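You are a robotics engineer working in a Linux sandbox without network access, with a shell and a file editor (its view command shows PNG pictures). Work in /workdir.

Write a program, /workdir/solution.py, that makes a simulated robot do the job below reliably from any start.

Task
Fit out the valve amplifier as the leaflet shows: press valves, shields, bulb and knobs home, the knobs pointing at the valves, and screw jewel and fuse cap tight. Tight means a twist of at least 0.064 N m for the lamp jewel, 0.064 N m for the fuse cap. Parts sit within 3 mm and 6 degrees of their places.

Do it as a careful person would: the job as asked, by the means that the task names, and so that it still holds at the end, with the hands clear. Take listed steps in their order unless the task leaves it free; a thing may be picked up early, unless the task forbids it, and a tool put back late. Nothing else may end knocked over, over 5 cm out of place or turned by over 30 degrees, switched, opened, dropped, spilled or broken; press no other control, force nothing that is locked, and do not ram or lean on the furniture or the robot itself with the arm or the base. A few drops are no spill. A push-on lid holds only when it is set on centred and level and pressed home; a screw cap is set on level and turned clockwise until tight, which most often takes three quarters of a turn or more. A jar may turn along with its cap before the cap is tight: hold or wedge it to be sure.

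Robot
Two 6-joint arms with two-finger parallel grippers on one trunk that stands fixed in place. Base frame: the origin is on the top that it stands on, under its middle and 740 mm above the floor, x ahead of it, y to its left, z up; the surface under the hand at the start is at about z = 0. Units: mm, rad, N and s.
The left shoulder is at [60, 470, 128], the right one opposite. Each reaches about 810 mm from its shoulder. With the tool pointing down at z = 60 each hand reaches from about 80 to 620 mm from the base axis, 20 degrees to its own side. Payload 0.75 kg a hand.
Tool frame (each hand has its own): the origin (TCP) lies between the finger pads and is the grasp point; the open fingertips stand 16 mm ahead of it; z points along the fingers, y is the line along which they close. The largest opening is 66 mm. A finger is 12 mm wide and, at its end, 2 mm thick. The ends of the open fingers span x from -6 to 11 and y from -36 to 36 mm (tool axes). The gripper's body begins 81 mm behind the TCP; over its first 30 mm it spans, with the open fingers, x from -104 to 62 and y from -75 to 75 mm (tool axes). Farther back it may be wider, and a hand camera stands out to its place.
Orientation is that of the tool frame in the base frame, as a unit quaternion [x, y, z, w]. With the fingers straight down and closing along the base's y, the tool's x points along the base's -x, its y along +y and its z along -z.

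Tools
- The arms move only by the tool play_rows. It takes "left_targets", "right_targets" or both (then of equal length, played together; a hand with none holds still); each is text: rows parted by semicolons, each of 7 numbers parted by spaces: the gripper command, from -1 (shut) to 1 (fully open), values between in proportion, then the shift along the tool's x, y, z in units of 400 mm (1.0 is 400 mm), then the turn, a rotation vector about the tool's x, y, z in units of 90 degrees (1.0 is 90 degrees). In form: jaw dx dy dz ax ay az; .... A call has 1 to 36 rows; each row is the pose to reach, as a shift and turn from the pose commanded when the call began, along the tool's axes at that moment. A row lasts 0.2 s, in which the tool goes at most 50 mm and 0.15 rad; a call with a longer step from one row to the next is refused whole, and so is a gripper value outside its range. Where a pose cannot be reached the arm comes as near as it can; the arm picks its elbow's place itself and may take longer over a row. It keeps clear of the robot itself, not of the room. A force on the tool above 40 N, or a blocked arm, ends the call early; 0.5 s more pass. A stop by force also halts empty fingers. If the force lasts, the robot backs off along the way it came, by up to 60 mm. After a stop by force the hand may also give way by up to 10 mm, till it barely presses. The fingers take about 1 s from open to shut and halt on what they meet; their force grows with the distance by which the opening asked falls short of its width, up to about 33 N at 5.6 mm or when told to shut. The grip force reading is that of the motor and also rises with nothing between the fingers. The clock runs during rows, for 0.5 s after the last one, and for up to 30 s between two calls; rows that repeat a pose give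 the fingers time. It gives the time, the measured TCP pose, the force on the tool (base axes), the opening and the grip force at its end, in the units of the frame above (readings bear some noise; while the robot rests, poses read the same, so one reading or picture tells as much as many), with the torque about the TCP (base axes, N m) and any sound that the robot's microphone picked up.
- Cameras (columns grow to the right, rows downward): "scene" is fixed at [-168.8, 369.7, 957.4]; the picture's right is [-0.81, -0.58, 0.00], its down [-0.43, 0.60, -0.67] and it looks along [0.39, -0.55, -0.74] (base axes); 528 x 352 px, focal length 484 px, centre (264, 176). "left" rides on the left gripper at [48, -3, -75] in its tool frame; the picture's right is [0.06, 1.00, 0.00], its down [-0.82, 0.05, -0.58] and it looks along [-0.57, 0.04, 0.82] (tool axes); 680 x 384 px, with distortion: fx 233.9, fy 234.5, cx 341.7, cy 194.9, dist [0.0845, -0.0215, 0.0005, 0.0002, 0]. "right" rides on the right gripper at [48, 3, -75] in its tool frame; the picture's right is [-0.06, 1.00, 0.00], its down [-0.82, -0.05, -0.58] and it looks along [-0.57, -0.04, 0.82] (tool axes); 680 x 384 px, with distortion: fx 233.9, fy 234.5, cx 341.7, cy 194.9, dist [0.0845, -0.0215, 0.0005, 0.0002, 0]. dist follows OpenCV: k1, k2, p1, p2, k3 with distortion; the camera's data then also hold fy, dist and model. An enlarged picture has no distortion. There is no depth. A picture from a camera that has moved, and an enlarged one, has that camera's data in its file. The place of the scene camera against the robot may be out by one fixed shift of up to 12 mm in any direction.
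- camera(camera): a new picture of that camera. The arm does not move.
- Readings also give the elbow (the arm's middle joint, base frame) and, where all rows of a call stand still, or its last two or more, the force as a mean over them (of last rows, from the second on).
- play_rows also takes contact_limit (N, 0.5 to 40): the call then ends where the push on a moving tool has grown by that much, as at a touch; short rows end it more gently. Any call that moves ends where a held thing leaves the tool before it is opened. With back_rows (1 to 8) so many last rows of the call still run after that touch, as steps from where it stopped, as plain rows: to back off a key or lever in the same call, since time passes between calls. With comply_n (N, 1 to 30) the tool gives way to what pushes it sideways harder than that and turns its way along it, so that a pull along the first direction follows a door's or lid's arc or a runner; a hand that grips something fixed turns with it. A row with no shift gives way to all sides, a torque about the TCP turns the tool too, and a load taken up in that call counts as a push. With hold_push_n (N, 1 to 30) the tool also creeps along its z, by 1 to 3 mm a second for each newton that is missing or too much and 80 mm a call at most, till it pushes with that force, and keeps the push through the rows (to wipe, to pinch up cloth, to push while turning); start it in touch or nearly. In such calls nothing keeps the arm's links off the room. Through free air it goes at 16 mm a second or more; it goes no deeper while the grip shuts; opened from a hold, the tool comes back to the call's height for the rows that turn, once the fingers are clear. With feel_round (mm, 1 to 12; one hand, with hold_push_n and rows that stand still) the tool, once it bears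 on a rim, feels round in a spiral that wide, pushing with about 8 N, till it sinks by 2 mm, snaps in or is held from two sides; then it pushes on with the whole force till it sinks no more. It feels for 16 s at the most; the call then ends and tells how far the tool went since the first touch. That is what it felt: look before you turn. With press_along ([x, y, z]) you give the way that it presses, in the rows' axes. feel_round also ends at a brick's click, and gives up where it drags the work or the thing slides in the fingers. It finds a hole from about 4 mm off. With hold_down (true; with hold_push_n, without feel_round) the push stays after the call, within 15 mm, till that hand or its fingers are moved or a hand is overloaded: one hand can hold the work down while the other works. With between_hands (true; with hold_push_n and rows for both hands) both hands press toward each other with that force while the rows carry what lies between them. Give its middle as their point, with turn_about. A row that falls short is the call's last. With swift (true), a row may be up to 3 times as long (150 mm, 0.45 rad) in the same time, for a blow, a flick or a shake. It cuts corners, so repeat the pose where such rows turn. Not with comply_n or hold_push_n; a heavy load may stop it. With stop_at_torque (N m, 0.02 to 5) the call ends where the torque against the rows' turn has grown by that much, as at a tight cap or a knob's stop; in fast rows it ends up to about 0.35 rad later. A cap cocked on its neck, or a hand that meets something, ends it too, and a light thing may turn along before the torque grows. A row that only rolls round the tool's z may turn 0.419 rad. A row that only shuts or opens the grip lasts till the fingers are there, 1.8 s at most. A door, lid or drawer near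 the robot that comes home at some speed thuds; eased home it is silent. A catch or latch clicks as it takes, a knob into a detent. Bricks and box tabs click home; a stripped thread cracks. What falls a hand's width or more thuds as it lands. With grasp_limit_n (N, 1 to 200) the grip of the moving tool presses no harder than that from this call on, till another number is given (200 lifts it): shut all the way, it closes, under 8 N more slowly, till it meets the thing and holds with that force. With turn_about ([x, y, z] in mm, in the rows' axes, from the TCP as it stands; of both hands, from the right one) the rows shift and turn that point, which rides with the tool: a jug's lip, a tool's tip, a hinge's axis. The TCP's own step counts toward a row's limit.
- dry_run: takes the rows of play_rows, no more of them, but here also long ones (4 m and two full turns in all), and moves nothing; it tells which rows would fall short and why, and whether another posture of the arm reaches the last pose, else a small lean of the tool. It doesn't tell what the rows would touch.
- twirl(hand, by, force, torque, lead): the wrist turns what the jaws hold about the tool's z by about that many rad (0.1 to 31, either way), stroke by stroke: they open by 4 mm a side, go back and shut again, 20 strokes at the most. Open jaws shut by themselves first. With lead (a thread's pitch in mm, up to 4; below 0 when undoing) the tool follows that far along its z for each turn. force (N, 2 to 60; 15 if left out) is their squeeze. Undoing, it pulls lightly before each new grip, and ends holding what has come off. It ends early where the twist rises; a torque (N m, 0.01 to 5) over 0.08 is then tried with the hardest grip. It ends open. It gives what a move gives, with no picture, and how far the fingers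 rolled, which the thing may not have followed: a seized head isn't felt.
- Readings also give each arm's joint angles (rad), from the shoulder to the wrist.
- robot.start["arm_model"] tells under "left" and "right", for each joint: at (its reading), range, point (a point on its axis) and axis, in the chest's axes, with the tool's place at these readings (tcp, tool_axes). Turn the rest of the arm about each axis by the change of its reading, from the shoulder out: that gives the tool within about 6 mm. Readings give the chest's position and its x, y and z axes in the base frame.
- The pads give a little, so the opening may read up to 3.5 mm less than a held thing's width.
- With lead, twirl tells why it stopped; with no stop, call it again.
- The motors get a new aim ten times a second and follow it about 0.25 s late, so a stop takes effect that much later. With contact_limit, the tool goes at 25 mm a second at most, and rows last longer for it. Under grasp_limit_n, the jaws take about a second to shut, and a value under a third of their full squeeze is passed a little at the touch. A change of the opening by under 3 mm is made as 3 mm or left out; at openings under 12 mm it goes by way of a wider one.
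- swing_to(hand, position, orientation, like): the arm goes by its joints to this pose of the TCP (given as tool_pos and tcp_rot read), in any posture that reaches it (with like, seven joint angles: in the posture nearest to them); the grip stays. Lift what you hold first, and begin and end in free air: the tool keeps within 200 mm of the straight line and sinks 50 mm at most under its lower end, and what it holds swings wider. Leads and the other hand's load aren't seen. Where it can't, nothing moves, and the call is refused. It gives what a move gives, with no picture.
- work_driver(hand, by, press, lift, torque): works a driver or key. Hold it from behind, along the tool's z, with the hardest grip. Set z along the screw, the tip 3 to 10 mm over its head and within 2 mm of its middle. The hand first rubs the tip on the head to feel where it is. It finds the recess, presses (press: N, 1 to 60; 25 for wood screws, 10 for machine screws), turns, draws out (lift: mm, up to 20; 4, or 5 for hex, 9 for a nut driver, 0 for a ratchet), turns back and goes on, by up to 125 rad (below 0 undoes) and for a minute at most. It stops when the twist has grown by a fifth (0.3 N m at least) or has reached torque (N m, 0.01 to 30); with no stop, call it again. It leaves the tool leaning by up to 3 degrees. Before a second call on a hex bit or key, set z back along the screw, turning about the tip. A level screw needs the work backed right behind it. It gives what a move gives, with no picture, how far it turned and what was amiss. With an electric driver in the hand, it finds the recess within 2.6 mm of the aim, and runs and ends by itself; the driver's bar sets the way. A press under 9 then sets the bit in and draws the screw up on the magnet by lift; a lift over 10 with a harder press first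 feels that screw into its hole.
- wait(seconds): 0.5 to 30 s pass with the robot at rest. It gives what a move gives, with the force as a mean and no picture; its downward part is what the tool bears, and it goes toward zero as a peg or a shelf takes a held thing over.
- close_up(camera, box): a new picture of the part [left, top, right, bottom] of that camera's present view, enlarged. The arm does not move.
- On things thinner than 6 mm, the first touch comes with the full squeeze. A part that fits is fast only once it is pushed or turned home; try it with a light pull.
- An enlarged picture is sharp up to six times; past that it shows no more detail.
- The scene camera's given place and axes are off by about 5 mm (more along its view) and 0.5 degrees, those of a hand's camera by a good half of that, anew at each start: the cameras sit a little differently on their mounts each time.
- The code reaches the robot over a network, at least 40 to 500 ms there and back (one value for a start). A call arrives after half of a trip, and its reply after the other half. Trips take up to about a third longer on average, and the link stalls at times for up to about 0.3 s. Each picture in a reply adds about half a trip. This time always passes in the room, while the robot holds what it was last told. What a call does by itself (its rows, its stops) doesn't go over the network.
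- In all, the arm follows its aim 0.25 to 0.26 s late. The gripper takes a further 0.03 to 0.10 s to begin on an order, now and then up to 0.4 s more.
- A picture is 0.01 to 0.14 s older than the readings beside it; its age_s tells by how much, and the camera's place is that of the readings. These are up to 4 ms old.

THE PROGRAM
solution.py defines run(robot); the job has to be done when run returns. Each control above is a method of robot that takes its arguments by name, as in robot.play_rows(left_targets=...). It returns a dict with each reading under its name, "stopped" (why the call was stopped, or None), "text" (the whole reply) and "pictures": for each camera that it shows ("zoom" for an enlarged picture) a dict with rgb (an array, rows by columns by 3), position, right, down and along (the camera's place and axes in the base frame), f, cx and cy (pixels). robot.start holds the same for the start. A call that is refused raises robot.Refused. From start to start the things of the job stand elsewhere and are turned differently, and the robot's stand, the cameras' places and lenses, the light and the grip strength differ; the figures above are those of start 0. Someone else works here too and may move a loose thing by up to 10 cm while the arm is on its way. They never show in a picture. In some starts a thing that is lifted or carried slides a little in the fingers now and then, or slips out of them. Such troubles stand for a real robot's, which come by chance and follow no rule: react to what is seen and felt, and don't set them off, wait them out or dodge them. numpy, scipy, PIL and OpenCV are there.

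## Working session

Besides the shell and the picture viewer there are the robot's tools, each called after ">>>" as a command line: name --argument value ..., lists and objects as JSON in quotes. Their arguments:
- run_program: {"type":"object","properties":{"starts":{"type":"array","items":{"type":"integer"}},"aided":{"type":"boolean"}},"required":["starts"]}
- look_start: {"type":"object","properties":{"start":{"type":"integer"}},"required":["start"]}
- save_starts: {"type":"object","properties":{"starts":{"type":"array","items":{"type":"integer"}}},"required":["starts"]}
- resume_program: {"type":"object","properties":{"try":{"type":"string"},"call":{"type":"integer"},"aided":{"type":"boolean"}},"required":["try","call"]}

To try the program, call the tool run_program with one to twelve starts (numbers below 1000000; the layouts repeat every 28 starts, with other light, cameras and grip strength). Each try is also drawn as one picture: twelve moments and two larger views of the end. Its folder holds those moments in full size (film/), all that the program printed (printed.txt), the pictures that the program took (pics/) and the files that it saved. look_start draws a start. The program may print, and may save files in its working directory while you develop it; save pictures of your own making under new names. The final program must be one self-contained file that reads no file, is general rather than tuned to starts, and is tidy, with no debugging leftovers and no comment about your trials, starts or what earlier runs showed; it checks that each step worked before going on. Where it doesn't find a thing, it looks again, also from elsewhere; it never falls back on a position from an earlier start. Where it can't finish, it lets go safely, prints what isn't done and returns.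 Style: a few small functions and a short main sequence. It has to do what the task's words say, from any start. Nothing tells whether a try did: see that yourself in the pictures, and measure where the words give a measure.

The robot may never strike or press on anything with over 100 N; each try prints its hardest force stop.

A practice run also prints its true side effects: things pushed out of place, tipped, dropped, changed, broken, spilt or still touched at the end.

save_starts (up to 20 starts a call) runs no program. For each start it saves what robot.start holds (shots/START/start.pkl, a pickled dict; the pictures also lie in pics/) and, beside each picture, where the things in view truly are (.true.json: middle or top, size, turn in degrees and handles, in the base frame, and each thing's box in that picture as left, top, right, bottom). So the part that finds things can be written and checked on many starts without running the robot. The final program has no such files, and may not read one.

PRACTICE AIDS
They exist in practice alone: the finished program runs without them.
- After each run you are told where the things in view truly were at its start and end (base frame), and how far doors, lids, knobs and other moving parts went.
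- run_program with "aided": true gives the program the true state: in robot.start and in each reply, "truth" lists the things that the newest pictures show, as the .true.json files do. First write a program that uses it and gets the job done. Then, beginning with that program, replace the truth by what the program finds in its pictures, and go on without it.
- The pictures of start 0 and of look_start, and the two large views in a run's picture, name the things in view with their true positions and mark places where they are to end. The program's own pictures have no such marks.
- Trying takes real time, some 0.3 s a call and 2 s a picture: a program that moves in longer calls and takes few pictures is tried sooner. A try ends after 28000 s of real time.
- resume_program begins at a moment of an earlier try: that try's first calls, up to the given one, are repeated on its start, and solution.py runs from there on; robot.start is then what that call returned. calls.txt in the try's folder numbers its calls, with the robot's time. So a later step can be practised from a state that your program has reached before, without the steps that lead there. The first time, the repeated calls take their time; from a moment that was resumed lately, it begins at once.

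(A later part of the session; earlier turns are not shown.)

View /workdir/view/a.png

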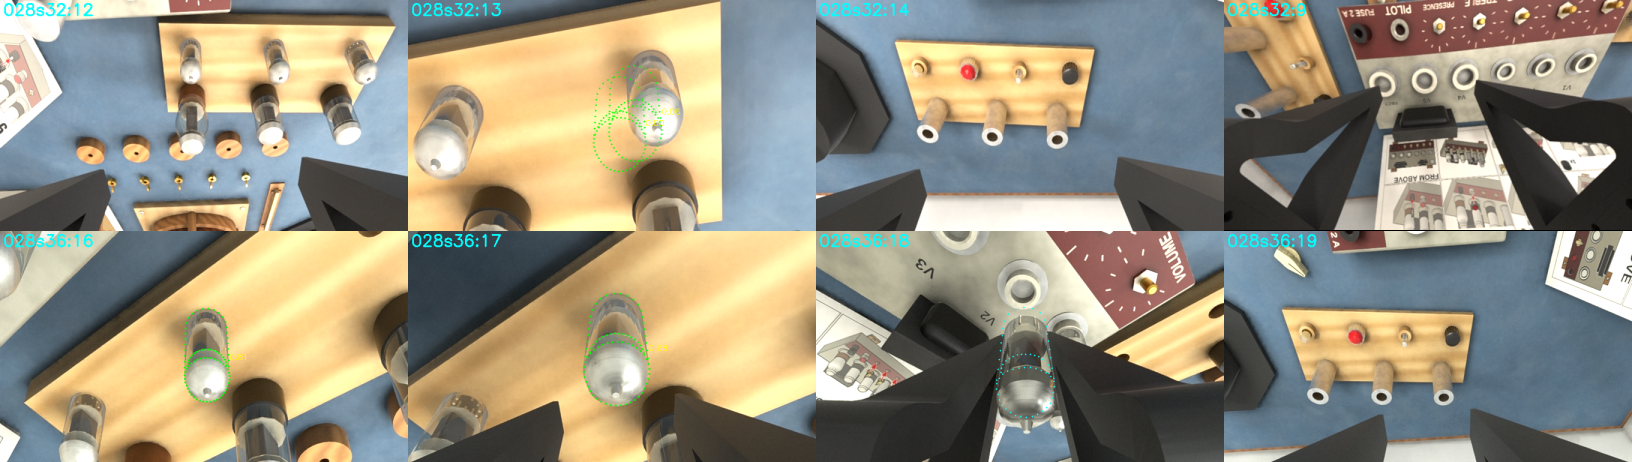

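```bash
cd /workdir && sed -n '70,75p' runs/028_start36/calls.txt | cut -c1-250; grep -h STOP runs/028_*/trace.txt | sed 's/STOP [0-9]*//; s/[0-9.]\+/N/g' | sort | uniq -c; awk '/^== 9 /,/^== 10 /' runs/028_start41/trace.txt | grep -v lookout | cut -c1-130 | head -52; awk '/^== 16 /,/^== 17 /' runs/028_start40/trace.txt | grep -B3 -A6 STOP | cut -c1-150; grep -h "survey" runs/028_start32/trace.txt | sed "s/.*\(('sm'.*('sm'.*('sm'.*\)/\1/"; grep like runs/028_start32/trace.txt | awk 'NR%2==0' | cut -c1-80
```

```text
70 132.2 s play_rows
71 133.2 s play_rows
72 134.3 s play_rows
73 135.5 s play_rows
74 136.8 s play_rows
75 138.1 s play_rows
      1      stopped (right hand): the arm was blocked (upper arm on something outside); the commanded pose is now the measured one
      1      stopped in row N (right hand): the arm was blocked (upper arm on something outside); the commanded pose is now the measured one
      2      stopped in row N (right hand): the held thing left the tool; the commanded pose is now the measured one
     40      stopped in row N (right hand): the torque grew by the amount asked; the commanded pose is now the measured one
== 9 call 371 t 593
bulb (-56.1, -91)
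    372 take z 123.7 yaw 3 err 3.4 1.8 -0.3 0.3 0.1 push 0 F [3 0 1] T -0.02 o 44.3
  pic40 take like -0.01 crisp 0.56 at [-170.  -248.6  -43.5] head 0 tilt 0.0
  pic40 take like 0.95 crisp 0.99 at [-168.3 -249.   -43.5] head 0 tilt 0.0
    375 take z 123.9 yaw -20 err 1.3 0.7 -0.1 0.2 -0.3 push 0 F [2 0 2] T 0.02 o 22.0
    376 take z 7.9 yaw -20 err 2.3 1.6 2.4 0.3 0.1 push 0 F [0 0 3] T -0.03 o 22.0
    377 take z -5.3 yaw -20 err 0.8 1.4 1.2 0.4 0.1 push 0 F [0 0 2] T -0.06 o 22.0
  pic41 take like 0.99 crisp 1.00 at [-168.3 -248.9  -43.5] head 0 tilt 0.0
  pic41 take like 0.99 crisp 1.00 at [-168.3 -248.9  -43.5] head 0 tilt 0.0
    379 take z -10.7 yaw -20 err 1.1 0.2 0.7 0.5 0.1 push 0 F [0 1 2] T -0.01 o 22.0
    380 take z -10.9 yaw -20 err 0.9 0.2 6.9 0.5 0.1 push 0 F [0 0 2] T -0.04 o 22.0
    381 take z -11.0 yaw -20 err 0.8 0.2 12.4 0.5 0.1 push 0 F [0 0 2] T -0.03 o 22.0
TROUBLE bulb: it is not rightly between the fingers
    384 letgo z 9.5 yaw -20 err 2.8 0.6 6.0 0.1 0.2 push 0 F [ 1  0 -2] T 0.02 o 18.0
    385 letgo z 140.5 yaw -20 err 2.9 1.5 16.5 0.2 0.1 push 0 F [ 0  0 -2] T 0.00 o 18.0
    386 letgo z 141.5 yaw -20 err 3.1 1.4 17.5 0.1 0.2 push 0 F [ 1  1 -2] T 0.02 o 18.0
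  survey [('je', -109, -248), ('fu', 11, -243), ('bu', -169, -250), ('fu', -49, -246), ('kn', -192, -57), ('kn', -210, -118), ('kn
    391 take z 142.8 yaw 3 err 3.6 -0.1 18.8 0.4 0.3 push 0 F [1 1 3] T 0.00 o 18.0
  pic44 take like 0.83 crisp 0.96 at [-168.  -249.4  -43.5] head 0 tilt 0.0
  pic44 take like 0.83 crisp 0.96 at [-168.  -249.4  -43.5] head 0 tilt 0.0
    394 take z 141.8 yaw -20 err 3.0 1.0 17.8 0.2 -0.1 push 0 F [3 0 3] T 0.02 o 22.0
    395 take z 23.9 yaw -20 err 3.7 3.1 18.4 0.3 -0.1 push 0 F [-1  0  3] T 0.00 o 22.0
    396 take z 1.8 yaw -20 err 0.8 0.6 8.3 0.4 0.2 push 0 F [0 0 3] T -0.03 o 22.0
  pic45 take like 0.96 crisp 0.97 at [-168.  -249.   -43.5] head 0 tilt 0.0
  pic45 take like 0.96 crisp 0.97 at [-168.  -249.   -43.5] head 0 tilt 0.0
    398 take z -6.4 yaw -20 err 1.2 0.2 5.1 0.4 0.1 push 0 F [2 0 2] T -0.04 o 22.0
    399 take z -10.9 yaw -20 err 0.8 0.2 6.9 0.5 0.1 push 0 F [0 0 3] T 0.00 o 22.0
    400 take z -11.1 yaw -20 err 0.7 0.2 12.4 0.5 0.1 push 0 F [0 0 2] T -0.03 o 22.0
TROUBLE bulb: it is not rightly between the fingers
    403 letgo z 9.9 yaw -20 err 0.7 0.2 6.4 0.1 0.1 push 0 F [ 0  0 -3] T -0.01 o 18.0
    404 letgo z 155.7 yaw -20 err 4.1 0.6 31.7 0.0 -0.0 push 0 F [ 1  0 -2] T 0.02 o 18.0
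    405 letgo z 156.7 yaw -20 err 4.0 0.5 32.7 0.0 -0.0 push 0 F [ 1  0 -3] T -0.05 o 18.0
  survey [('je', -108, -248), ('fu', 12, -244), ('bu', -169, -251), ('fu', -49, -246), ('kn', -209, -117), ('kn', -192, -57), ('kn
    410 take z 156.0 yaw 3 err 1.4 1.7 32.0 0.4 0.5 push 0 F [0 0 2] T -0.04 o 18.0
  pic48 take like 0.76 crisp 0.79 at [-167.9 -250.   -43.5] head 0 tilt 0.0
  pic48 take like 0.76 crisp 0.79 at [-167.9 -250.   -43.5] head 0 tilt 0.0
    413 take z 154.1 yaw -20 err 4.2 1.9 30.1 0.2 -0.3 push 0 F [1 1 3] T -0.01 o 22.0
    414 take z 37.0 yaw -20 err 2.9 2.3 31.5 0.4 -0.3 push 0 F [1 0 2] T 0.00 o 22.0
    415 take z 11.5 yaw -20 err 2.7 1.0 18.0 0.2 0.2 push 0 F [0 1 2] T -0.03 o 22.0
  pic49 take like 0.87 crisp 0.96 at [-167.8 -250.   -43.5] head 0 tilt 0.0
  pic49 take like 0.87 crisp 0.96 at [-167.8 -250.   -43.5] head 0 tilt 0.0
    417 take z -4.2 yaw -20 err 1.5 -0.8 7.3 0.3 0.2 push 0 F [0 0 2] T -0.04 o 22.0
    418 take z -12.1 yaw -20 err 1.2 0.0 5.8 0.4 0.2 push 0 F [-1  0  2] T -0.06 o 22.0
    419 take z -13.0 yaw -20 err 0.9 0.3 10.5 0.4 0.2 push 0 F [ 0 -1  3] T -0.02 o 22.0
    STOP 420 stopped in row 1 (right hand): the held thing left the tool; the commanded pose is now the measured one
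TROUBLE bulb: it is not rightly between the fingers
    422 letgo z 19.7 yaw -20 err 3.3 0.5 2.7 -0.0 0.1 push 0 F [ 0 -1 -3] T -0.01 o 18.0
    423 letgo z 125.6 yaw -20 err 1.8 2.1 1.6 -0.1 0.1 push 0 F [ 1  0 -2] T 0.02 o 18.0
    425 letgo z 127.1 yaw -20 err 1.6 0.9 3.1 -0.0 0.5 push 0 F [2 1 0] T -0.01 o 18.0
  survey [('je', -108, -248), ('fu', 12, -243), ('bu', -169, -250), ('fu', -49, -246), ('kn', -193, -57), ('kn', -161, 0), ('kn', 
    430 take z 123.8 yaw 3 err -0.9 0.4 -0.2 -0.0 -0.4 push 0 F [2 1 2] T 0.03 o 18.0
  took, opening 18.1 held [ 7.3  0.  20.6] grasp [-111.  -41.  -41.   49.   30.] yaw 0 head 89
TROUBLE knob: it is askew in the fingers
    747 down z 124.8 yaw 49 err 0.9 0.5 0.8 -0.4 0.5 push 0 F [ 1  0 -3] T 0.01 o 18.1
    STOP 748 stopped in row 5 (right hand): the arm was blocked (upper arm on something outside); the commanded pose is now the measured one
    748 down z 123.5 yaw 49 err 3.8 -0.5 -0.5 -0.9 -0.1 push 0 F [0 0 0] T 0.03 o 18.1
    749 down z -6.2 yaw 50 err 1.1 3.7 5.3 0.0 0.5 push 0 F [0 0 3] T -0.02 o 18.1
    750 down z -20.0 yaw 50 err 0.6 2.0 3.5 0.0 0.7 push 0 F [1 1 1] T -0.04 o 18.1
    751 down z -30.5 yaw 50 err -0.3 1.5 1.0 0.4 0.9 push 0 F [0 1 4] T -0.07 o 18.1
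    752 press z -32.3 yaw 50 err 0.2 -0.1 0.7 0.3 1.0 push 0 F [ 0 -1  2] T -0.03 o 18.1
    753 press z -33.6 yaw 50 err -0.0 -0.2 0.9 0.3 1.0 push 0 F [-1  0  3] T -0.06 o 18.1
--
    767 press z -52.0 yaw 50 err 0.2 1.6 3.5 0.4 1.3 push 0 F [-4 -3 11] T -0.07 o 18.1
    769 letgo z -20.1 yaw 50 err 0.8 0.9 0.4 0.2 1.2 push 0 F [ 1  0 -3] T 0.05 o 27.4
    770 letgo z 124.0 yaw 50 err 0.8 3.0 -0.0 0.1 0.3 push 0 F [ 1  4 -3] T 0.00 o 27.4
    STOP 771 stopped (right hand): the arm was blocked (upper arm on something outside); the commanded pose is now the measured one
    772 letgo z 124.5 yaw 50 err 0.9 2.6 0.5 0.1 0.2 push 0 F [ 0  0 -1] T 0.01 o 27.4
    773 lookout z 236.0 yaw 0 err 1.4 2.9 -4.0 0.3 -0.2 push 0 F [-1 -3 -4] T -0.01 o 27.4
  survey [('kn', -200, -61), ('kn', -92, 46)]
    775 take z 119.0 yaw 58 err 0.6 1.1 -5.0 0.0 -0.9 push 0 F [2 3 2] T -0.01 o 27.4
  pic64 take like 0.91 crisp 0.95 at [-200.3  -59.6  -51.5] head 83 tilt 0.0
  pic64 take like 0.91 crisp 0.95 at [-200.3  -59.6  -51.5] head 83 tilt 0.0
('sm', -225, 207), ('sm', -142, 202), ('sm', -57, 196)]
('sm', -141, 201), ('sm', -225, 207), ('sm', -57, 196)]
('sm', -222, 199), ('sm', -55, 187), ('sm', -139, 194)]
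('sm', -60, 205), ('sm', -145, 211), ('kn', -219, 34), ('kn', -221, -117), ('po', -231, 265), ('sm', -215, 201)]
('sm', -49, 190), ('sm', -216, 201), ('sm', -133, 196)]
  survey [('sh', 50, -285), ('sh', -30, -276), ('sh', -106, -267), ('je', -53, -220), ('fu', 68, -232), ('bu', -109, -215), ('fu', 5, -226), ('kn', -221, 109), ('kn', -177, -52), ('kn', -155, 5), ('kn', -213, -119), ('kn', -211, 33), ('re', -54, 249), ('po', -137, 254), ('po', -221, 260), ('sm', -142, 202), ('sm', -225, 207)]
  survey [('sh', 48, -287), ('sh', -32, -278), ('sh', -110, -270), ('je', -56, -222), ('fu', 65, -233), ('bu', -115, -217), ('fu', 3, -228), ('kn', -216, -125), ('kn', -156, 0), ('kn', -179, -57), ('kn', -213, 28), ('kn', -223, 104), ('re', -51, 240), ('po', -217, 251), ('po', -135, 246), ('sm', -222, 199), ('sm', -139, 194)]
  survey [('sh', 51, -284), ('sh', -25, -274), ('sh', -99, -264), ('je', -48, -219), ('fu', 70, -232), ('bu', -104, -214), ('fu', 9, -225), ('kn', -174, -47), ('kn', -152, 10), ('kn', -211, -114), ('re', -56, 260), ('po', -141, 265), ('sm', -60, 205), ('sm', -145, 211), ('kn', -219, 34), ('kn', -229, 110), ('po', -231, 266)]
  survey [('sh', 43, -280), ('sh', -36, -269), ('sh', -111, -259), ('je', -58, -213), ('fu', 62, -227), ('bu', -114, -208), ('fu', 1, -220), ('kn', -185, -50), ('kn', -222, -116), ('kn', -163, 7), ('kn', -219, 34), ('re', -62, 255), ('po', -146, 260), ('po', -231, 266), ('kn', -213, 108), ('sm', -49, 190), ('sm', -216, 201)]
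  pic13 take like 0.06 crisp 0.10 at [-231.9  204.3  -38.5] head 0 tilt 0.0
  pic17 take like 0.02 crisp 0.12 at [-234.2  197.7  -38.5] head 0 tilt 0.0
  pic21 take like 0.08 crisp 0.16 at [-231.1  205.7  -38.5] head 0 tilt 0.0
  pic28 take like 0.04 crisp 0.16 at [-223.2  210.   -38.5] head 0 tilt 0.0
  pic34 take like 0.00 crisp 0.08 at [-225.3  197.7  -38.5] head 0 tilt 0.0
  pic35 take like 0.03 crisp 0.09 at [-225.2  208.8  -38.5] head 0 tilt 0.0
  pic39 take like 0.05 crisp 0.10 at [-231.9  205.1  -38.5] head 0 tilt 0.0
  pic43 take like 0.07 crisp 0.14 at [-230.9  205.9  -38.5] head 0 tilt 0.0
  pic49 take like 0.66 crisp 0.74 at [-154.7  201.3  -38.5] head 0 tilt 0.0
  pic50 take like 0.05 crisp 0.29 at [-157.5  200.9  -38.5] head 0 tilt 0.0
  pic56 take like -0.02 crisp 0.16 at [-219.2  196.1  -38.5] head 0 tilt 0.0
```

```bash
cd /workdir && wc -l src/*.py && cat src/a_base.py src/b_models.py
```

```text
   68 src/a_base.py
  127 src/b_models.py
  191 src/c_vision.py
  203 src/d_arm.py
   72 src/e_cal.py
   92 src/f_plan.py
   95 src/g_take.py
  173 src/h_fit.py
 1021 total
"""Fits out the valve amplifier with the right arm and its hand camera.

Lengths are in mm. Places are given in the chassis frame: its origin lies on the chassis top in the
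row of sockets, x runs from the front panel to the valves, y along the row and z up. A stance is
(x, y, z, yaw, pitch): where the working point of the hand is, and how the hand is turned and leans
outward, in degrees.
"""
import re
from dataclasses import dataclass

import cv2
import numpy as np
from numpy.linalg import inv, norm
from scipy.optimize import least_squares
from scipy.spatial.transform import Rotation


class Trouble(Exception):
    """A step that could not be done."""


# ---------------------------------------------------------------- geometry

def pose_of(turn=(0, 0, 0), shift=(0, 0, 0)):
    """The 4x4 pose with this rotation vector and translation."""
    pose = np.eye(4)
    pose[:3, :3], pose[:3, 3] = cv2.Rodrigues(np.array(turn, float))[0], shift
    return pose


def pose_from_axes(axes, position):
    return pose_of(Rotation.from_matrix(np.transpose(axes)).as_rotvec(), position)


def turn_of(pose):
    return Rotation.from_matrix(pose[:3, :3]).as_rotvec()


def apply(pose, points):
    return np.asarray(points, float) @ pose[:3, :3].T + pose[:3, 3]


def heading(vector):
    return np.degrees(np.arctan2(vector[1], vector[0]))


def wrap(degrees):
    return (degrees + 180) % 360 - 180


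def upright(position, yaw=0):
    return pose_of((0, 0, np.radians(yaw)), position)


def tool_pose(stance, tip):
    """The pose of the tool whose point tip is at the stance."""
    lean = pose_of((0, np.radians(180 - stance[4]), 0))
    return upright(stance[:3], stance[3]) @ lean @ pose_of(shift=-np.asarray(tip))


def stance_of(tool, tip):
    return np.r_[apply(tool, tip), heading(tool[:3, 1]) - 90, np.degrees(np.arctan2(-tool[2, 0], -tool[2, 2]))]


def raised(stance, height):
    return stance + np.array([0, 0, height, 0, 0])


# ---------------------------------------------------------------- what things look like
# An edge list has one row for each point: place, tangent (the inside lies to its left) and the
# weights on red, green and blue by which the inside exceeds the outside.

LIGHT, DARK = np.full(3, 1 / 3), np.full(3, -1 / 3)
REDDER, YELLOWER, BLUER = (0.6, -1, 0), (0.5, 0.7, -1), (-1.5, -1.5, 3)
SILVER, MICA, GLASS, SMOKE = (170, 165, 155), (110, 103, 93), (170, 158, 140), (112, 98, 80)
SLATE, BLACK = (54, 52, 50), (46, 38, 29)
RUBY, BROWN, BRASS, CREAM = (173, 46, 44), (80, 47, 24), (140, 95, 25), (200, 188, 148)

TABLE = -51.5
SMALL_SOCKETS = [(0, 126), (0, 80), (0, 34)]
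LARGE_SOCKETS = [(0, -18), (0, -70), (0, -124)]
SHAFTS = [(-56.1, y) for y in (128, 84, 40, -4, -48)]
PILOT, FUSE_HOLDER = (-56.1, -91), (-56.1, -133)


def arc(centre, radius, count, colour, first=0, last=360):
    angles = np.radians(np.linspace(first, last, count, endpoint=False))
    cos, sin, flat = np.cos(angles), np.sin(angles), np.zeros(count)
    return np.c_[centre + radius * np.c_[cos, sin, flat], -sin, cos, flat, np.tile(colour, (count, 1))]


def line(start, end, count, colour):
    way = np.subtract(end, start)
    points = start + (np.arange(count)[:, None] + 0.5) / count * way
    return np.c_[points, np.tile(np.r_[way / norm(way), colour], (count, 1))]


def chassis_edges():
    """Socket rims and flanges, the red panel, the shafts with their marks and the lamp holder."""
    edges = [arc((*PILOT, 11), 9.6, 24, LIGHT)]
    for sockets, height, rim, flange in ((SMALL_SOCKETS, 9.4, 10.65, 15.6), (LARGE_SOCKETS, 15.4, 16.05, 20.15)):
        for socket in sockets:
            edges += [arc((*socket, height), rim, 40, LIGHT), arc((*socket, 0.8), flange, 16, BLUER, 90, 270)]
    panel = [(-29.1, -151.7, 0), (-29.1, 151.7, 0), (-78.8, 151.7, 0), (-78.8, -151.7, 0)]
    edges += [line(panel[k - 1], panel[k], (20, 100)[k % 2], REDDER) for k in range(4)]
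    for x, y in SHAFTS:
        edges += [arc((x, y, 12.5), 3, 8, YELLOWER, -90, 90),
                  line((-36, y + 0.4, 0), (-31, y + 0.4, 0), 5, DARK),
                  line((-31, y - 0.4, 0), (-36, y - 0.4, 0), 5, DARK)]
    return np.concatenate(edges)


def finger_edges(opening):
    """The outer side, the end and the inner side of both fingers, in the tool frame."""
    sides = [((16.12, 19.6, -23.77), (8.52, 4.4, 12.52), 24), ((7.79, -0.09, 16), (0.6, -0.14, 16), 4),
             ((-2.43, 0.1, 12.71), (-22.04, 5.67, -39.89), 30)]
    finger = np.concatenate([line(*side, DARK) for side in sides])
    finger[:, 1] += opening / 2
    return np.r_[finger, finger * (1, -1, 1, -1, 1, -1, 1, 1, 1)]


def lathe(*profile):
    """The points of a convex round solid, from (height, radius) pairs."""
    return np.concatenate([arc((0, 0, z), radius, 36, LIGHT)[:, :3] for z, radius in profile])


def prism(half_plan, *heights):
    """The points of a convex solid that is mirrored about its x axis."""
    return np.array([(x, side * y, z) for x, y in half_plan for side in (1, -1) for z in heights], float)


@dataclass(eq=False)
class Kind:
    """A kind of part. Its own frame has the origin in the middle of its foot."""
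    name: str
    places: list     # where on the chassis the parts go
    lookout: tuple   # the stance from which its stock is seen
    foot: float      # height of the foot over the table while it is in stock
    radius: float
    height: float
    grasp: float     # height of the pads' middle over the foot
    width: float     # the opening that a good grip reads
    entry: float     # height of the foot when it first meets its place
    home: float      # height of the foot when it is in, before any screwing
    fixing: str      # "snap", "drop" or "screw"
    solids: list     # (points, colour) from the top down; one with no colour only hides the rest
    drag: float = 0  # newtons that it may take to lead it in
    hole: float = 0  # width of the hole in its top
    pointed: bool = False

    @property
    def gape(self):
        """How far the fingers open to take it."""
        return self.width + (17 if self.pointed else 13)

    @property
    def pitch(self):
        """The lean of the hand that suits it best."""
        return 20 if self.fixing == "screw" else 0

    @property
    def depth(self):
        return self.entry - self.home


OVER_TRAY, OVER_BOARD, OVER_KNOBS = (-70, 105, 210, 90, 25), (5, -135, 250, -90, 18), (-205, -5, 240, 0, 5)
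OCTAL_MICA, OCTAL_BASE = lathe((44.5, 13.6)), lathe((14.5, 15.6), (35, 16))

KINDS = [
    Kind("small valve", SMALL_SOCKETS, OVER_TRAY, 13, 10.5, 59, 23, 19.2, 9.4, 0.7, "snap", [
        (lathe((47.8, 10.4), (53, 8.9), (56, 6), (57, 2)), SILVER), (lathe((40, 9.3)), MICA),
        (lathe((9.5, 10.4), (47.5, 10.4)), SMOKE)], drag=9),
    Kind("shield", SMALL_SOCKETS, OVER_BOARD, 8, 12.9, 64, 45, 23.8, 60, 0, "snap", [
        (lathe((64, 6.9)), BLACK), (lathe((64, 12.9)), SILVER)], hole=16),
    Kind("power valve", LARGE_SOCKETS[:2], OVER_TRAY, 6, 16, 86, 48, 27.6, 15.4, 0, "snap", [
        (lathe((76.5, 14.6), (82.6, 12.6), (86, 4)), SILVER), (lathe((46, 11), (70, 13.6)), None),
        (OCTAL_MICA, MICA), (OCTAL_BASE, BLACK)], drag=7),
    Kind("rectifier", LARGE_SOCKETS[2:], OVER_TRAY, 6, 18.5, 101, 60, 35.4, 15.4, 0, "snap", [
        (lathe((92.3, 13.5), (98.7, 11), (101, 4)), SILVER), (lathe((46, 11), (86, 13)), None),
        (OCTAL_MICA, MICA), (OCTAL_BASE, BROWN)], drag=7),
    Kind("bulb", [PILOT], OVER_BOARD, 8, 5, 27, 20, 8.7, 11, -1.5, "snap", [
        (lathe((14.1, 4.7), (17.2, 5.2), (23.6, 5.1), (27.2, 3.1)), GLASS), (lathe((10.8, 6)), BROWN)]),
    Kind("jewel", [PILOT], OVER_BOARD, 8, 10.3, 24, 13, 19.8, 25.5, 12, "screw", [
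        (lathe((16.7, 8.6), (18.7, 8.7), (23.5, 5.3), (24, 1)), RUBY)]),
    Kind("fuse", [FUSE_HOLDER], OVER_BOARD, 8, 3.1, 32, 26, 5.1, 17, -1.8, "drop", [
        (lathe((31.6, 3.1), (32, 2.5)), SILVER), (lathe((11, 3), (31.4, 3)), GLASS)]),
    Kind("fuse cap", [FUSE_HOLDER], OVER_BOARD, 8, 9.5, 18, 12, 17.7, 30, 19.5, "screw", [
        (lathe((18, 9.5)), SLATE), (lathe((1, 9.4), (18, 9.5)), BLACK)]),
    Kind("knob", SHAFTS, OVER_KNOBS, 0, 19, 16, 10.5, 10.3, 12.5, 3.4, "snap", [
        (prism([(1, 0.5), (17.4, 0.5)], 16), BLACK),
        (prism([(-12.7, 4), (-1, 5.4), (3, 5.3), (18.7, 1.1)], 1, 15.5), CREAM),
        (lathe((0, 10), (4.2, 10)), CREAM)], drag=5, pointed=True),
]
```

```bash
cd /workdir && cat src/c_vision.py src/d_arm.py
```

```text
# ---------------------------------------------------------------- seeing

def tone(colours):
    """Colours in a space where brightness counts for less than hue."""
    logs = np.log(colours + 10)
    return logs - 0.7 * logs.mean(-1, keepdims=True)


class Picture:
    """A picture from the hand camera. Points are given to it in the camera's frame."""

    def __init__(self, shot, joints, opening):
        self.colours = cv2.GaussianBlur(shot["rgb"].astype(np.float32), (0, 0), 0.7)
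        self.focal = np.array([shot["f"], shot.get("fy", shot["f"])])
        self.centre = np.array([shot["cx"], shot["cy"]]) - 0.5
        self.distortion = shot.get("dist", (0, 0))[:2]
        self.joints, self.opening = joints, opening
        self.camera = np.eye(4)

    def project(self, points):
        flat = points[..., :2] / np.maximum(points[..., 2:], 1)
        squared = np.minimum(flat[..., :1] ** 2 + flat[..., 1:] ** 2, 2.8)
        bend = 1 + self.distortion[0] * squared + self.distortion[1] * squared ** 2
        return flat * bend * self.focal + self.centre

    def sample(self, pixels):
        """Colours at a 2-D array of pixels; NaN where nothing can be seen."""
        return cv2.remap(self.colours, pixels.astype(np.float32), None, cv2.INTER_LINEAR, borderValue=[np.nan] * 3)

    def hide(self, points):
        hull = cv2.convexHull(self.project(points).astype(np.int32))
        cv2.fillConvexPoly(self.colours, hull, [np.nan] * 3)

    def trace(self, edges, pose):
        """The pixels of the edges of a thing at this pose, and their outward normals."""
        pixels = self.project(apply(pose, edges[:, :3]))
        along = self.project(apply(pose, edges[:, :3] + 0.05 * edges[:, 3:6])) - pixels
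        return pixels, np.c_[-along[:, 1], along[:, 0]] / (norm(along, axis=1)[:, None] + 1e-12)

    def steps(self, edges, pose, reach, least):
        """The strongest colour step within reach pixels across each edge point, where there is one."""
        pixels, normals = self.trace(edges, pose)
        offsets = np.arange(-reach - 1.5, reach + 1.51, 0.5)
        across = pixels[:, None] + offsets[:, None] * normals[:, None]
        along = (normals[:, ::-1] * (1, -1))[:, None]
        colours = sum(self.sample(across + k * along) for k in (-1.2, 0, 1.2)) / 3
        profile = np.einsum("nsc,nc->ns", colours, edges[:, 6:])
        drop = profile[:, :-4] - profile[:, 4:]
        best = np.clip(np.nan_to_num(drop).argmax(1), 1, drop.shape[1] - 2)
        before, peak, after = (drop[np.arange(len(best)), best + k] for k in (-1, 0, 1))
        fraction = np.clip(0.5 * (before - after) / np.minimum(before - 2 * peak + after, -1e-6), -1, 1)
        found = (peak > least) & (peak >= before) & (peak >= after)
        spots = pixels + (offsets[best + 2] + fraction / 2)[:, None] * normals
        return edges[found, :3], spots[found], normals[found]

    def outline(self, kind, pose, count):
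        """The visible outline of a part at this pose, as an edge list with colours for weights."""
        edges, covers = [], []
        for points, colour in kind.solids:
            pixels = self.project(apply(pose, points)).astype(np.float32)
            hull = cv2.convexHull(pixels, clockwise=True, returnPoints=False)[:, 0]
            if colour is not None:
                ring = np.r_[hull, hull[0]]
                run = np.r_[0, np.cumsum(norm(np.diff(pixels[ring], axis=0), axis=1))]
                at = (np.arange(count) + 0.5) / count * run[-1]
                side = np.searchsorted(run, at) - 1
                way = points[ring[side + 1]] - points[ring[side]]
                places = points[ring[side]] + way * ((at - run[side]) / np.diff(run)[side])[:, None]
                seen = [all(cv2.pointPolygonTest(cover, tuple(pixel), True) < -1 for cover in covers)
                        for pixel in self.project(apply(pose, places))]
                edges.append(np.c_[places, way / norm(way, axis=1)[:, None], np.tile(colour, (count, 1))][seen])
            covers.append(pixels[hull])
        return np.concatenate(edges)

    def likeness(self, kind, pose, shifts=((0, 0, 0),), slack=0.0):
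        """How well (up to 1) a part shows at each shift along its own axes, give or take slack mm."""
        pose = inv(self.camera) @ pose
        edges = self.outline(kind, pose, 32)
        gap = max(1.5, slack * self.focal[0] / max(pose[2, 3], 1)) * self.trace(edges, pose)[1]
        pixels = self.project(apply(pose, edges[:, :3]) + (shifts @ pose[:3, :3].T)[:, None])
        wanted = tone(edges[:, 6:]).astype(np.float32)
        inside, outside = (norm(tone(self.sample(pixels + side * gap)) - wanted, axis=2) for side in (-1, 1))
        return np.nan_to_num(np.clip((outside - inside) / (0.05 + inside / 2), -1, 1)).mean(1)

    def crispness(self, kind, pose):
        """How much (up to 1) of a part's outline lies on sharp edges, whatever their colours."""
        pose = inv(self.camera) @ pose
        pixels, normals = self.trace(self.outline(kind, pose, 32), pose)
        gap = max(1.5, 0.4 * self.focal[0] / pose[2, 3]) * normals
        inner, across, outer = norm(np.diff(tone(self.sample(pixels + np.multiply.outer((-3, -1, 1, 3), gap))), axis=0), axis=2)
        sharp = np.clip((across - np.minimum(inner, outer)) / 0.08, -1, 1)
        return np.nansum(sharp) / max(np.isfinite(sharp).sum(), len(sharp) / 2)

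    def contrasts(self, kind, pose):
        """The outline of a part, weighted by how its colours differ from what lies around it."""
        edges = self.outline(kind, pose, 64)
        pixels, normals = self.trace(edges, pose)
        around = self.sample((pixels + 1.5 * self.focal[0] / pose[2, 3] * normals)[None])[0]
        edges[:, 6:] = (edges[:, 6:] - around) / (norm(edges[:, 6:] - around, axis=1)[:, None] + 1)
        return edges


def fit(views, place, spread, reaches, least=8):
    """Finds the parameters for which a thing at place(parameters) lies on the edges in the pictures.

    views are pairs of a picture and a function that gives the edge list for a pose; spread is the
    parameters' prior spread about zero. Returns them, their covariance and how many points agree.
    """
    spread = np.array(spread, float)
    values = np.zeros(len(spread))
    for reach in reaches:
        poses = [place(values + change) for change in np.r_[[0 * spread], np.diag(1e-3 * spread)]]
        errors = []
        for picture, shape in views:
            points, spots, normals = picture.steps(shape(poses[0]), poses[0], reach, least)
            errors.append([((picture.project(apply(pose, points)) - spots) * normals).sum(1) for pose in poses])
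        errors = np.concatenate(errors, axis=1)
        error, slope = errors[0], (errors[1:] - errors[0]).T / 1e-3
        step, scale = np.zeros(len(spread)), max(reach / 3, 0.4)
        for soft in (1.5, 1.5, 1, 1, 1, 1):
            weight = 1 / (1 + ((error + slope @ step) / (scale * soft)) ** 2) ** 2 / (2 * scale) ** 2
            normal = slope.T @ (weight[:, None] * slope) + np.eye(len(spread))
            step = -np.linalg.solve(normal, slope.T @ (weight * error) + values / spread)
        values = values + step * spread
    return values, inv(normal) * np.outer(spread, spread), np.sum(np.abs(error + slope @ step) < 0.7)


def grid(*spans):
    """All combinations of the values from -extent to extent, for each (extent, step)."""
    axes = [step * np.arange(-round(extent / step), round(extent / step) + 1) for extent, step in spans]
    return np.stack(np.meshgrid(*axes, indexing="ij"), -1).reshape(-1, len(axes))


def search(picture, kind, pose, shifts, turns, slack):
    """The best match among these shifts and turns from the pose: (likeness, pose)."""
    turns = turns if kind.pointed else [0]
    scores = np.array([picture.likeness(kind, pose @ upright((0, 0, 0), turn), shifts, slack) for turn in turns])
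    turn, shift = np.unravel_index(scores.argmax(), scores.shape)
    return scores.max(), pose @ upright((0, 0, 0), turns[turn]) @ pose_of(shift=shifts[shift])


def refine(picture, kind, pose, spread, lean=1e-4):
    """Fits a part from near this pose: (likeness, pose). It may shift by about spread mm along its axes and lean."""
    middle = pose_of(shift=(0, 0, kind.grasp))

    def moved(values):
        return pose @ middle @ pose_of((0, values[3], values[4] * kind.pointed), values[:3]) @ inv(middle)

    to_camera = inv(picture.camera)
    pixel = picture.focal[0] / (to_camera @ pose @ middle)[2, 3]
    reaches = np.maximum(pixel * np.array([1.5, 1, 0.6, 0.4, 0.3]), 1.2)
    views = [(picture, lambda seen: picture.contrasts(kind, seen))]
    best = moved(fit(views, lambda values: to_camera @ moved(values), (*spread, lean, 0.2), reaches)[0])
    return picture.likeness(kind, best, slack=0.4)[0], best


def sightings(picture, kind, foot):
    """Parts of this kind anywhere on the table in view, the likeliest first: (likeness, pose)."""
    cells = grid((330, 30), (420, 30), (0, 1)) + (-45, 0, TABLE + foot)
    pixels = picture.project(apply(inv(picture.camera), cells))
    in_view = (np.abs(pixels - (340, 192)) < (360, 212)).all(1)
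    on_chassis = (np.abs(cells[:, :2]) < (70, 145)).all(1)
    shifts = grid((15, 2), (15, 2), (0, 1))
    rough = [search(picture, kind, upright(cell), shifts, range(0, 360, 30), 1.5) for cell in cells[in_view & ~on_chassis]]
    found = []
    for _, pose in sorted(rough, key=lambda match: -match[0])[:4 * len(kind.places) + 4]:
        pose = search(picture, kind, pose, grid((10, 1), (10, 1), (0, 1)), range(-30, 211, 15), 0.7)[1]
        found.append(refine(picture, kind, pose, (2, 2, 0.1)))
    kept = []
    for likeness, pose in sorted(found, key=lambda match: -match[0]):
        if all(norm(pose[:2, 3] - other[:2, 3]) > 20 for _, other in kept):
            kept.append((likeness, pose))
    return kept


def red_panel(picture):
    """The rough pose of the chassis, from its red panel seen in plan."""
    plan = grid((300, 2), (400, 2), (0, 1)) + (380, -220, -TABLE)
    pixels = picture.project(apply(inv(picture.camera), plan)).reshape(301, 401, 2)
    red, green, blue = picture.sample(pixels).transpose(2, 0, 1)
    mask = ((red > 1.45 * green + 3) & (green < 1.3 * blue + 3)).astype(np.float32)
    matches = []
    for yaw in range(-40, 41, 2):
        local = apply(upright((0, 0, 0), -yaw), grid((170, 2), (170, 2), (0, 1)))
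        beyond = (np.abs(local[:, :2]) - (25, 152)).max(1).reshape(171, 171)
        panel, border = beyond < 0, (beyond > 0) & (beyond < 14)
        score = cv2.filter2D(mask, -1, panel / panel.sum() - border / border.sum(), borderType=cv2.BORDER_CONSTANT)
        matches.append((score.max(), upright(plan[score.argmax()], yaw) @ pose_of(shift=(54, 0, 0))))
    return max(matches, key=lambda match: match[0])


# ---------------------------------------------------------------- the arm

JOINTS = [0, 1, 3, 4, 5, 6]                        # the readings that belong to real joints
STIFFNESS = np.array([70, 270, 270, 55, 120, 20])  # N m a radian
PADS, FINGERTIPS, WRIST = np.array([3.0, 0, 12]), (3.5, 0, 16), (0, 0, -200)
REACH = 595                                        # from the shoulder to the wrist
CLEAR = 124                                        # the height at which the hand passes over everything
FINGER = np.array([(-1.2, -0.3, 16), (7.8, -0.3, 16), (-1.2, 3.5, 16), (8.3, 3.5, 16),
                   (-26, 6.7, -50), (18.2, 6.7, -34), (19, 25, -34), (-26, 30, -50)])


class Kinematics:
    def __init__(self, start):
        model = start["arm_model"]["right"]
        chest = pose_from_axes(start["chest axes"], start["chest position"])
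        axes = np.array(model["axis"])[JOINTS] @ chest[:3, :3].T
        self.axes = axes / norm(axes, axis=1)[:, None]
        self.points = apply(chest, np.array(model["point"])[JOINTS])
        self.at, self.limits = np.array(model["at"])[JOINTS], np.array(model["range"])[JOINTS]
        self.tool = chest @ pose_from_axes(model["tool_axes"], model["tcp"])

    def forward(self, joints):
        """The tool's pose and Jacobian."""
        pose, axes, points = np.eye(4), [], []
        for axis, point, angle in zip(self.axes, self.points, joints - self.at):
            axes.append(pose[:3, :3] @ axis)
            points.append(apply(pose, point))
            pose = pose @ pose_of(axis * angle, point) @ pose_of(shift=-point)
        pose = pose @ self.tool
        return pose, np.r_[np.cross(axes, pose[:3, 3] - points).T, np.transpose(axes)]

    def inverse(self, goal, joints):
        """The joint angles near these that put the tool at the goal."""
        for _ in range(60):
            pose, jacobian = self.forward(joints)
            error = np.r_[goal[:3, 3] - pose[:3, 3], 200 * turn_of(goal @ inv(pose))]
            if norm(error) < 0.01:
                break
            jacobian[3:] *= 200
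            step = np.linalg.solve(jacobian.T @ jacobian + 25 * np.eye(6), jacobian.T @ error)
            joints = np.clip(joints + step * min(1, 0.4 / np.abs(step).max()), *self.limits.T)
        return joints


class Arm:
    """The right arm, moved by where it truly is rather than by where it reads."""

    def __init__(self, robot):
        self.robot, self.kinematics = robot, Kinematics(robot.start)
        self.chassis = np.eye(4)       # the chassis frame in the base frame
        self.offsets = np.zeros(6)     # true joint angles less their readings
        self.hand = pose_of(shift=(0, -0.3, -1.2))  # the true tool frame in that of the joints' model
        self.tip, self.jaw = PADS, 1.0
        self.sounds = []
        self.sense = np.zeros(6)       # the way that each joint turned last
        self.read(robot.start)
        self.forget_goal()
        self.adrift = False            # whether a stop has changed the commanded pose
        self.lens = robot.start["pictures"]["right"]
        self.read_mount = self.mount = inv(self.reading) @ self.camera_reading(self.lens)

    @staticmethod
    def camera_reading(shot):
        return pose_from_axes([shot["right"], shot["down"], shot["along"]], shot["position"])

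    def read(self, reply):
        self.reading = pose_of(Rotation.from_quat(reply["right_tcp_rot"]).as_rotvec(), reply["right_tool_pos"])
        self.joints = self.kinematics.inverse(self.reading, np.array(reply["right_joint angles"])[JOINTS])
        self.opening, self.stopped = reply["right_opening"], reply.get("stopped")
        self.force, self.twist = reply["right_contact_force"][2], reply["right_torque"][2]
        self.sounds += re.findall(r"\w+", " ".join(re.findall("heard: (.*)", reply.get("text", ""))))

    def snapped(self):
        """Whether a snap was heard and no pop after it."""
        return [sound for sound in self.sounds if sound in ("snap", "pop")][-1:] == ["snap"]

    def forget_goal(self):
        self.command, self.goal, self.trim, self.push = self.reading, self.stance(), np.zeros(3), 0

    def tool(self, joints):
        """The tool's true pose at these joint readings."""
        return inv(self.chassis) @ self.kinematics.forward(joints + self.offsets)[0] @ self.hand

    def stance(self):
        return self.unwound(stance_of(self.tool(self.joints), self.tip))

    def shoulder(self):
        return apply(inv(self.chassis), self.kinematics.points[1])

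    def unwound(self, stance):
        """The same stance, with its yaw within half a turn of the way that the arm points."""
        way = heading(stance[:3] - self.shoulder())
        return np.r_[stance[:3], way + wrap(stance[3] - way), stance[4]]

    def within_reach(self, stance):
        """The stance, drawn toward the shoulder as far as the arm's length demands."""
        wrist = apply(tool_pose(stance, self.tip), WRIST) - self.shoulder()
        share = min(1, np.sqrt(REACH ** 2 - wrist[2] ** 2) / norm(wrist[:2]))
        return stance + np.r_[(share - 1) * wrist[:2], 0, 0, 0]

    def work_at(self, tip):
        """Makes this point of the tool frame the one that stances refer to."""
        self.goal = np.r_[apply(tool_pose(self.goal, self.tip), tip), self.goal[3:]]
        self.tip = np.array(tip, float)

    def play(self, poses, **options):
        """Plays tool poses, as they read."""
        for first in range(0, len(poses), 36):
            batch = poses[first:first + 36]
            steps = [inv(self.command) @ pose for pose in batch]
            rows = [np.r_[self.jaw, step[:3, 3] / 400, turn_of(step) / (np.pi / 2)] for step in steps]
            text = ";".join(" ".join(f"{value:.5f}" for value in row) for row in rows)
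            self.read(self.robot.play_rows(right_targets=text, **options))
            self.command = batch[-1]
            if self.stopped:
                self.forget_goal()
                self.adrift = True
                break

    def grip(self, opening):
        self.jaw = np.clip(opening / 33 - 1, -1, 1)
        self.play([self.command])

    def aim(self, joints, push):
        """The pose to command so that the soft joints come to these readings and push down."""
        tool, jacobian = self.kinematics.forward(joints)
        lag_forward = np.array([-1, 2.5, 0, -1.5, -3, -2]) / 1000
        lag_back = np.array([1, -0.088 * jacobian[2, 1] - 8.6, 18, 1.5, 3, 2]) / 1000
        lag = (lag_forward + lag_back) / 2 + self.sense * (lag_forward - lag_back) / 2
        lever = (jacobian[2] + np.cross(jacobian[3:].T, tool[:3, :3] @ self.tip)[:, 2]) / 1000
        return self.kinematics.forward(joints - lag - lever * push / STIFFNESS)[0]

    def move(self, goal, step=30, push=0, rest=0, **options):
        """Goes straight to a stance in rows of step mm, to end pushing down with push newtons."""
        def joints_for(stance, near):
            pose = self.chassis @ tool_pose(self.within_reach(stance), self.tip) @ inv(self.hand)
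            return self.kinematics.inverse(pose, near + self.offsets) - self.offsets

        goal = np.array(goal, float)
        way = goal - self.goal
        count = int(np.ceil(max(norm(way[:3]) / step, norm(way[3:]) / 6, abs(push - self.push) / 5, 1)))
        joints, poses = joints_for(self.goal, self.joints), [self.command]
        for share in np.arange(1, count + 1) / count:
            joints, before = joints_for(self.goal + share * way, joints), joints
            self.sense = np.clip(self.sense + (joints - before) / 0.001, -1, 1)
            trim = pose_of(shift=self.chassis[:3, :3] @ self.trim)
            poses += rows_between(poses[-1], trim @ self.aim(joints, self.push + share * (push - self.push)))
        self.goal, self.push = goal, push
        self.play(poses[1:] + poses[-1:] * rest, **options)

    def travel(self, goal):
        """Rises clear of everything and goes over a stance."""
        self.trim = np.zeros(3)
        if self.goal[2] < CLEAR - 5:
            self.move(raised(self.goal, CLEAR - self.goal[2]))
        if self.adrift:
            turn = Rotation.from_matrix(self.command[:3, :3]).as_quat()
            self.read(self.robot.swing_to(hand="right", position=self.command[:3, 3].tolist(), orientation=turn.tolist(),
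                                          like=np.insert(self.joints, 2, 0).tolist()))
            self.adrift = False
        self.move(raised(np.array(goal, float), max(0, CLEAR - goal[2])), rest=1)

    def lower(self, goal, *heights):
        """Comes down through these heights over a stance, trimming away the error at each."""
        for height in heights:
            self.move(raised(goal, height), step=15)
            self.trim = self.trim + (raised(goal, height) - self.stance())[:3] * (0.7, 0.7, 0.5)

    def look(self, box=None):
        """A picture of the whole view or of a box in it, with the fingers left in."""
        if box is None:
            shot = self.robot.camera(camera="right")["pictures"]["right"]
        else:
            shot = self.robot.close_up(camera="right", box=[int(edge) for edge in box])["pictures"]["zoom"]
        joints = self.kinematics.inverse(self.camera_reading(shot) @ inv(self.read_mount), self.joints)
        picture = Picture(shot, joints, self.opening)
        picture.camera = self.tool(joints) @ self.mount
        return picture

    def look_past_fingers(self, box):
        picture = self.look(box)
        for side in (1, -1):
            picture.hide(apply(inv(self.mount), (FINGER + (0, self.opening / 2, 0)) * (1, side, 1)))
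        return picture

    def look_at(self, kind, pose, margin):
        """An enlarged picture of a part at this pose and of margin mm around it."""
        corners = grid(*[(kind.radius + margin,) * 2] * 2, (kind.height / 2,) * 2) + (0, 0, kind.height / 2)
        corners = apply(inv(self.tool(self.joints) @ self.mount) @ pose, corners)
        pixels = Picture(self.lens, self.joints, self.opening).project(corners)
        half = np.array([680, 384]) * np.clip(np.max(np.ptp(pixels, axis=0) / (1360, 768)), 0.1, 0.5)
        middle = np.clip((pixels.min(0) + pixels.max(0)) / 2, half, (680, 384) - half)
        return self.look_past_fingers(np.r_[middle - half, middle + half])


def rows_between(start, end):
    """Poses from start to end, no farther apart than a row can go."""
    turn, shift = turn_of(end @ inv(start)), end[:3, 3] - start[:3, 3]
    count = int(max(norm(shift) / 46, norm(turn) / 0.14)) + 1
    return [pose_of(turn * share, start[:3, 3] + shift * share) @ pose_of(turn_of(start))
            for share in np.arange(1, count + 1) / count]
```

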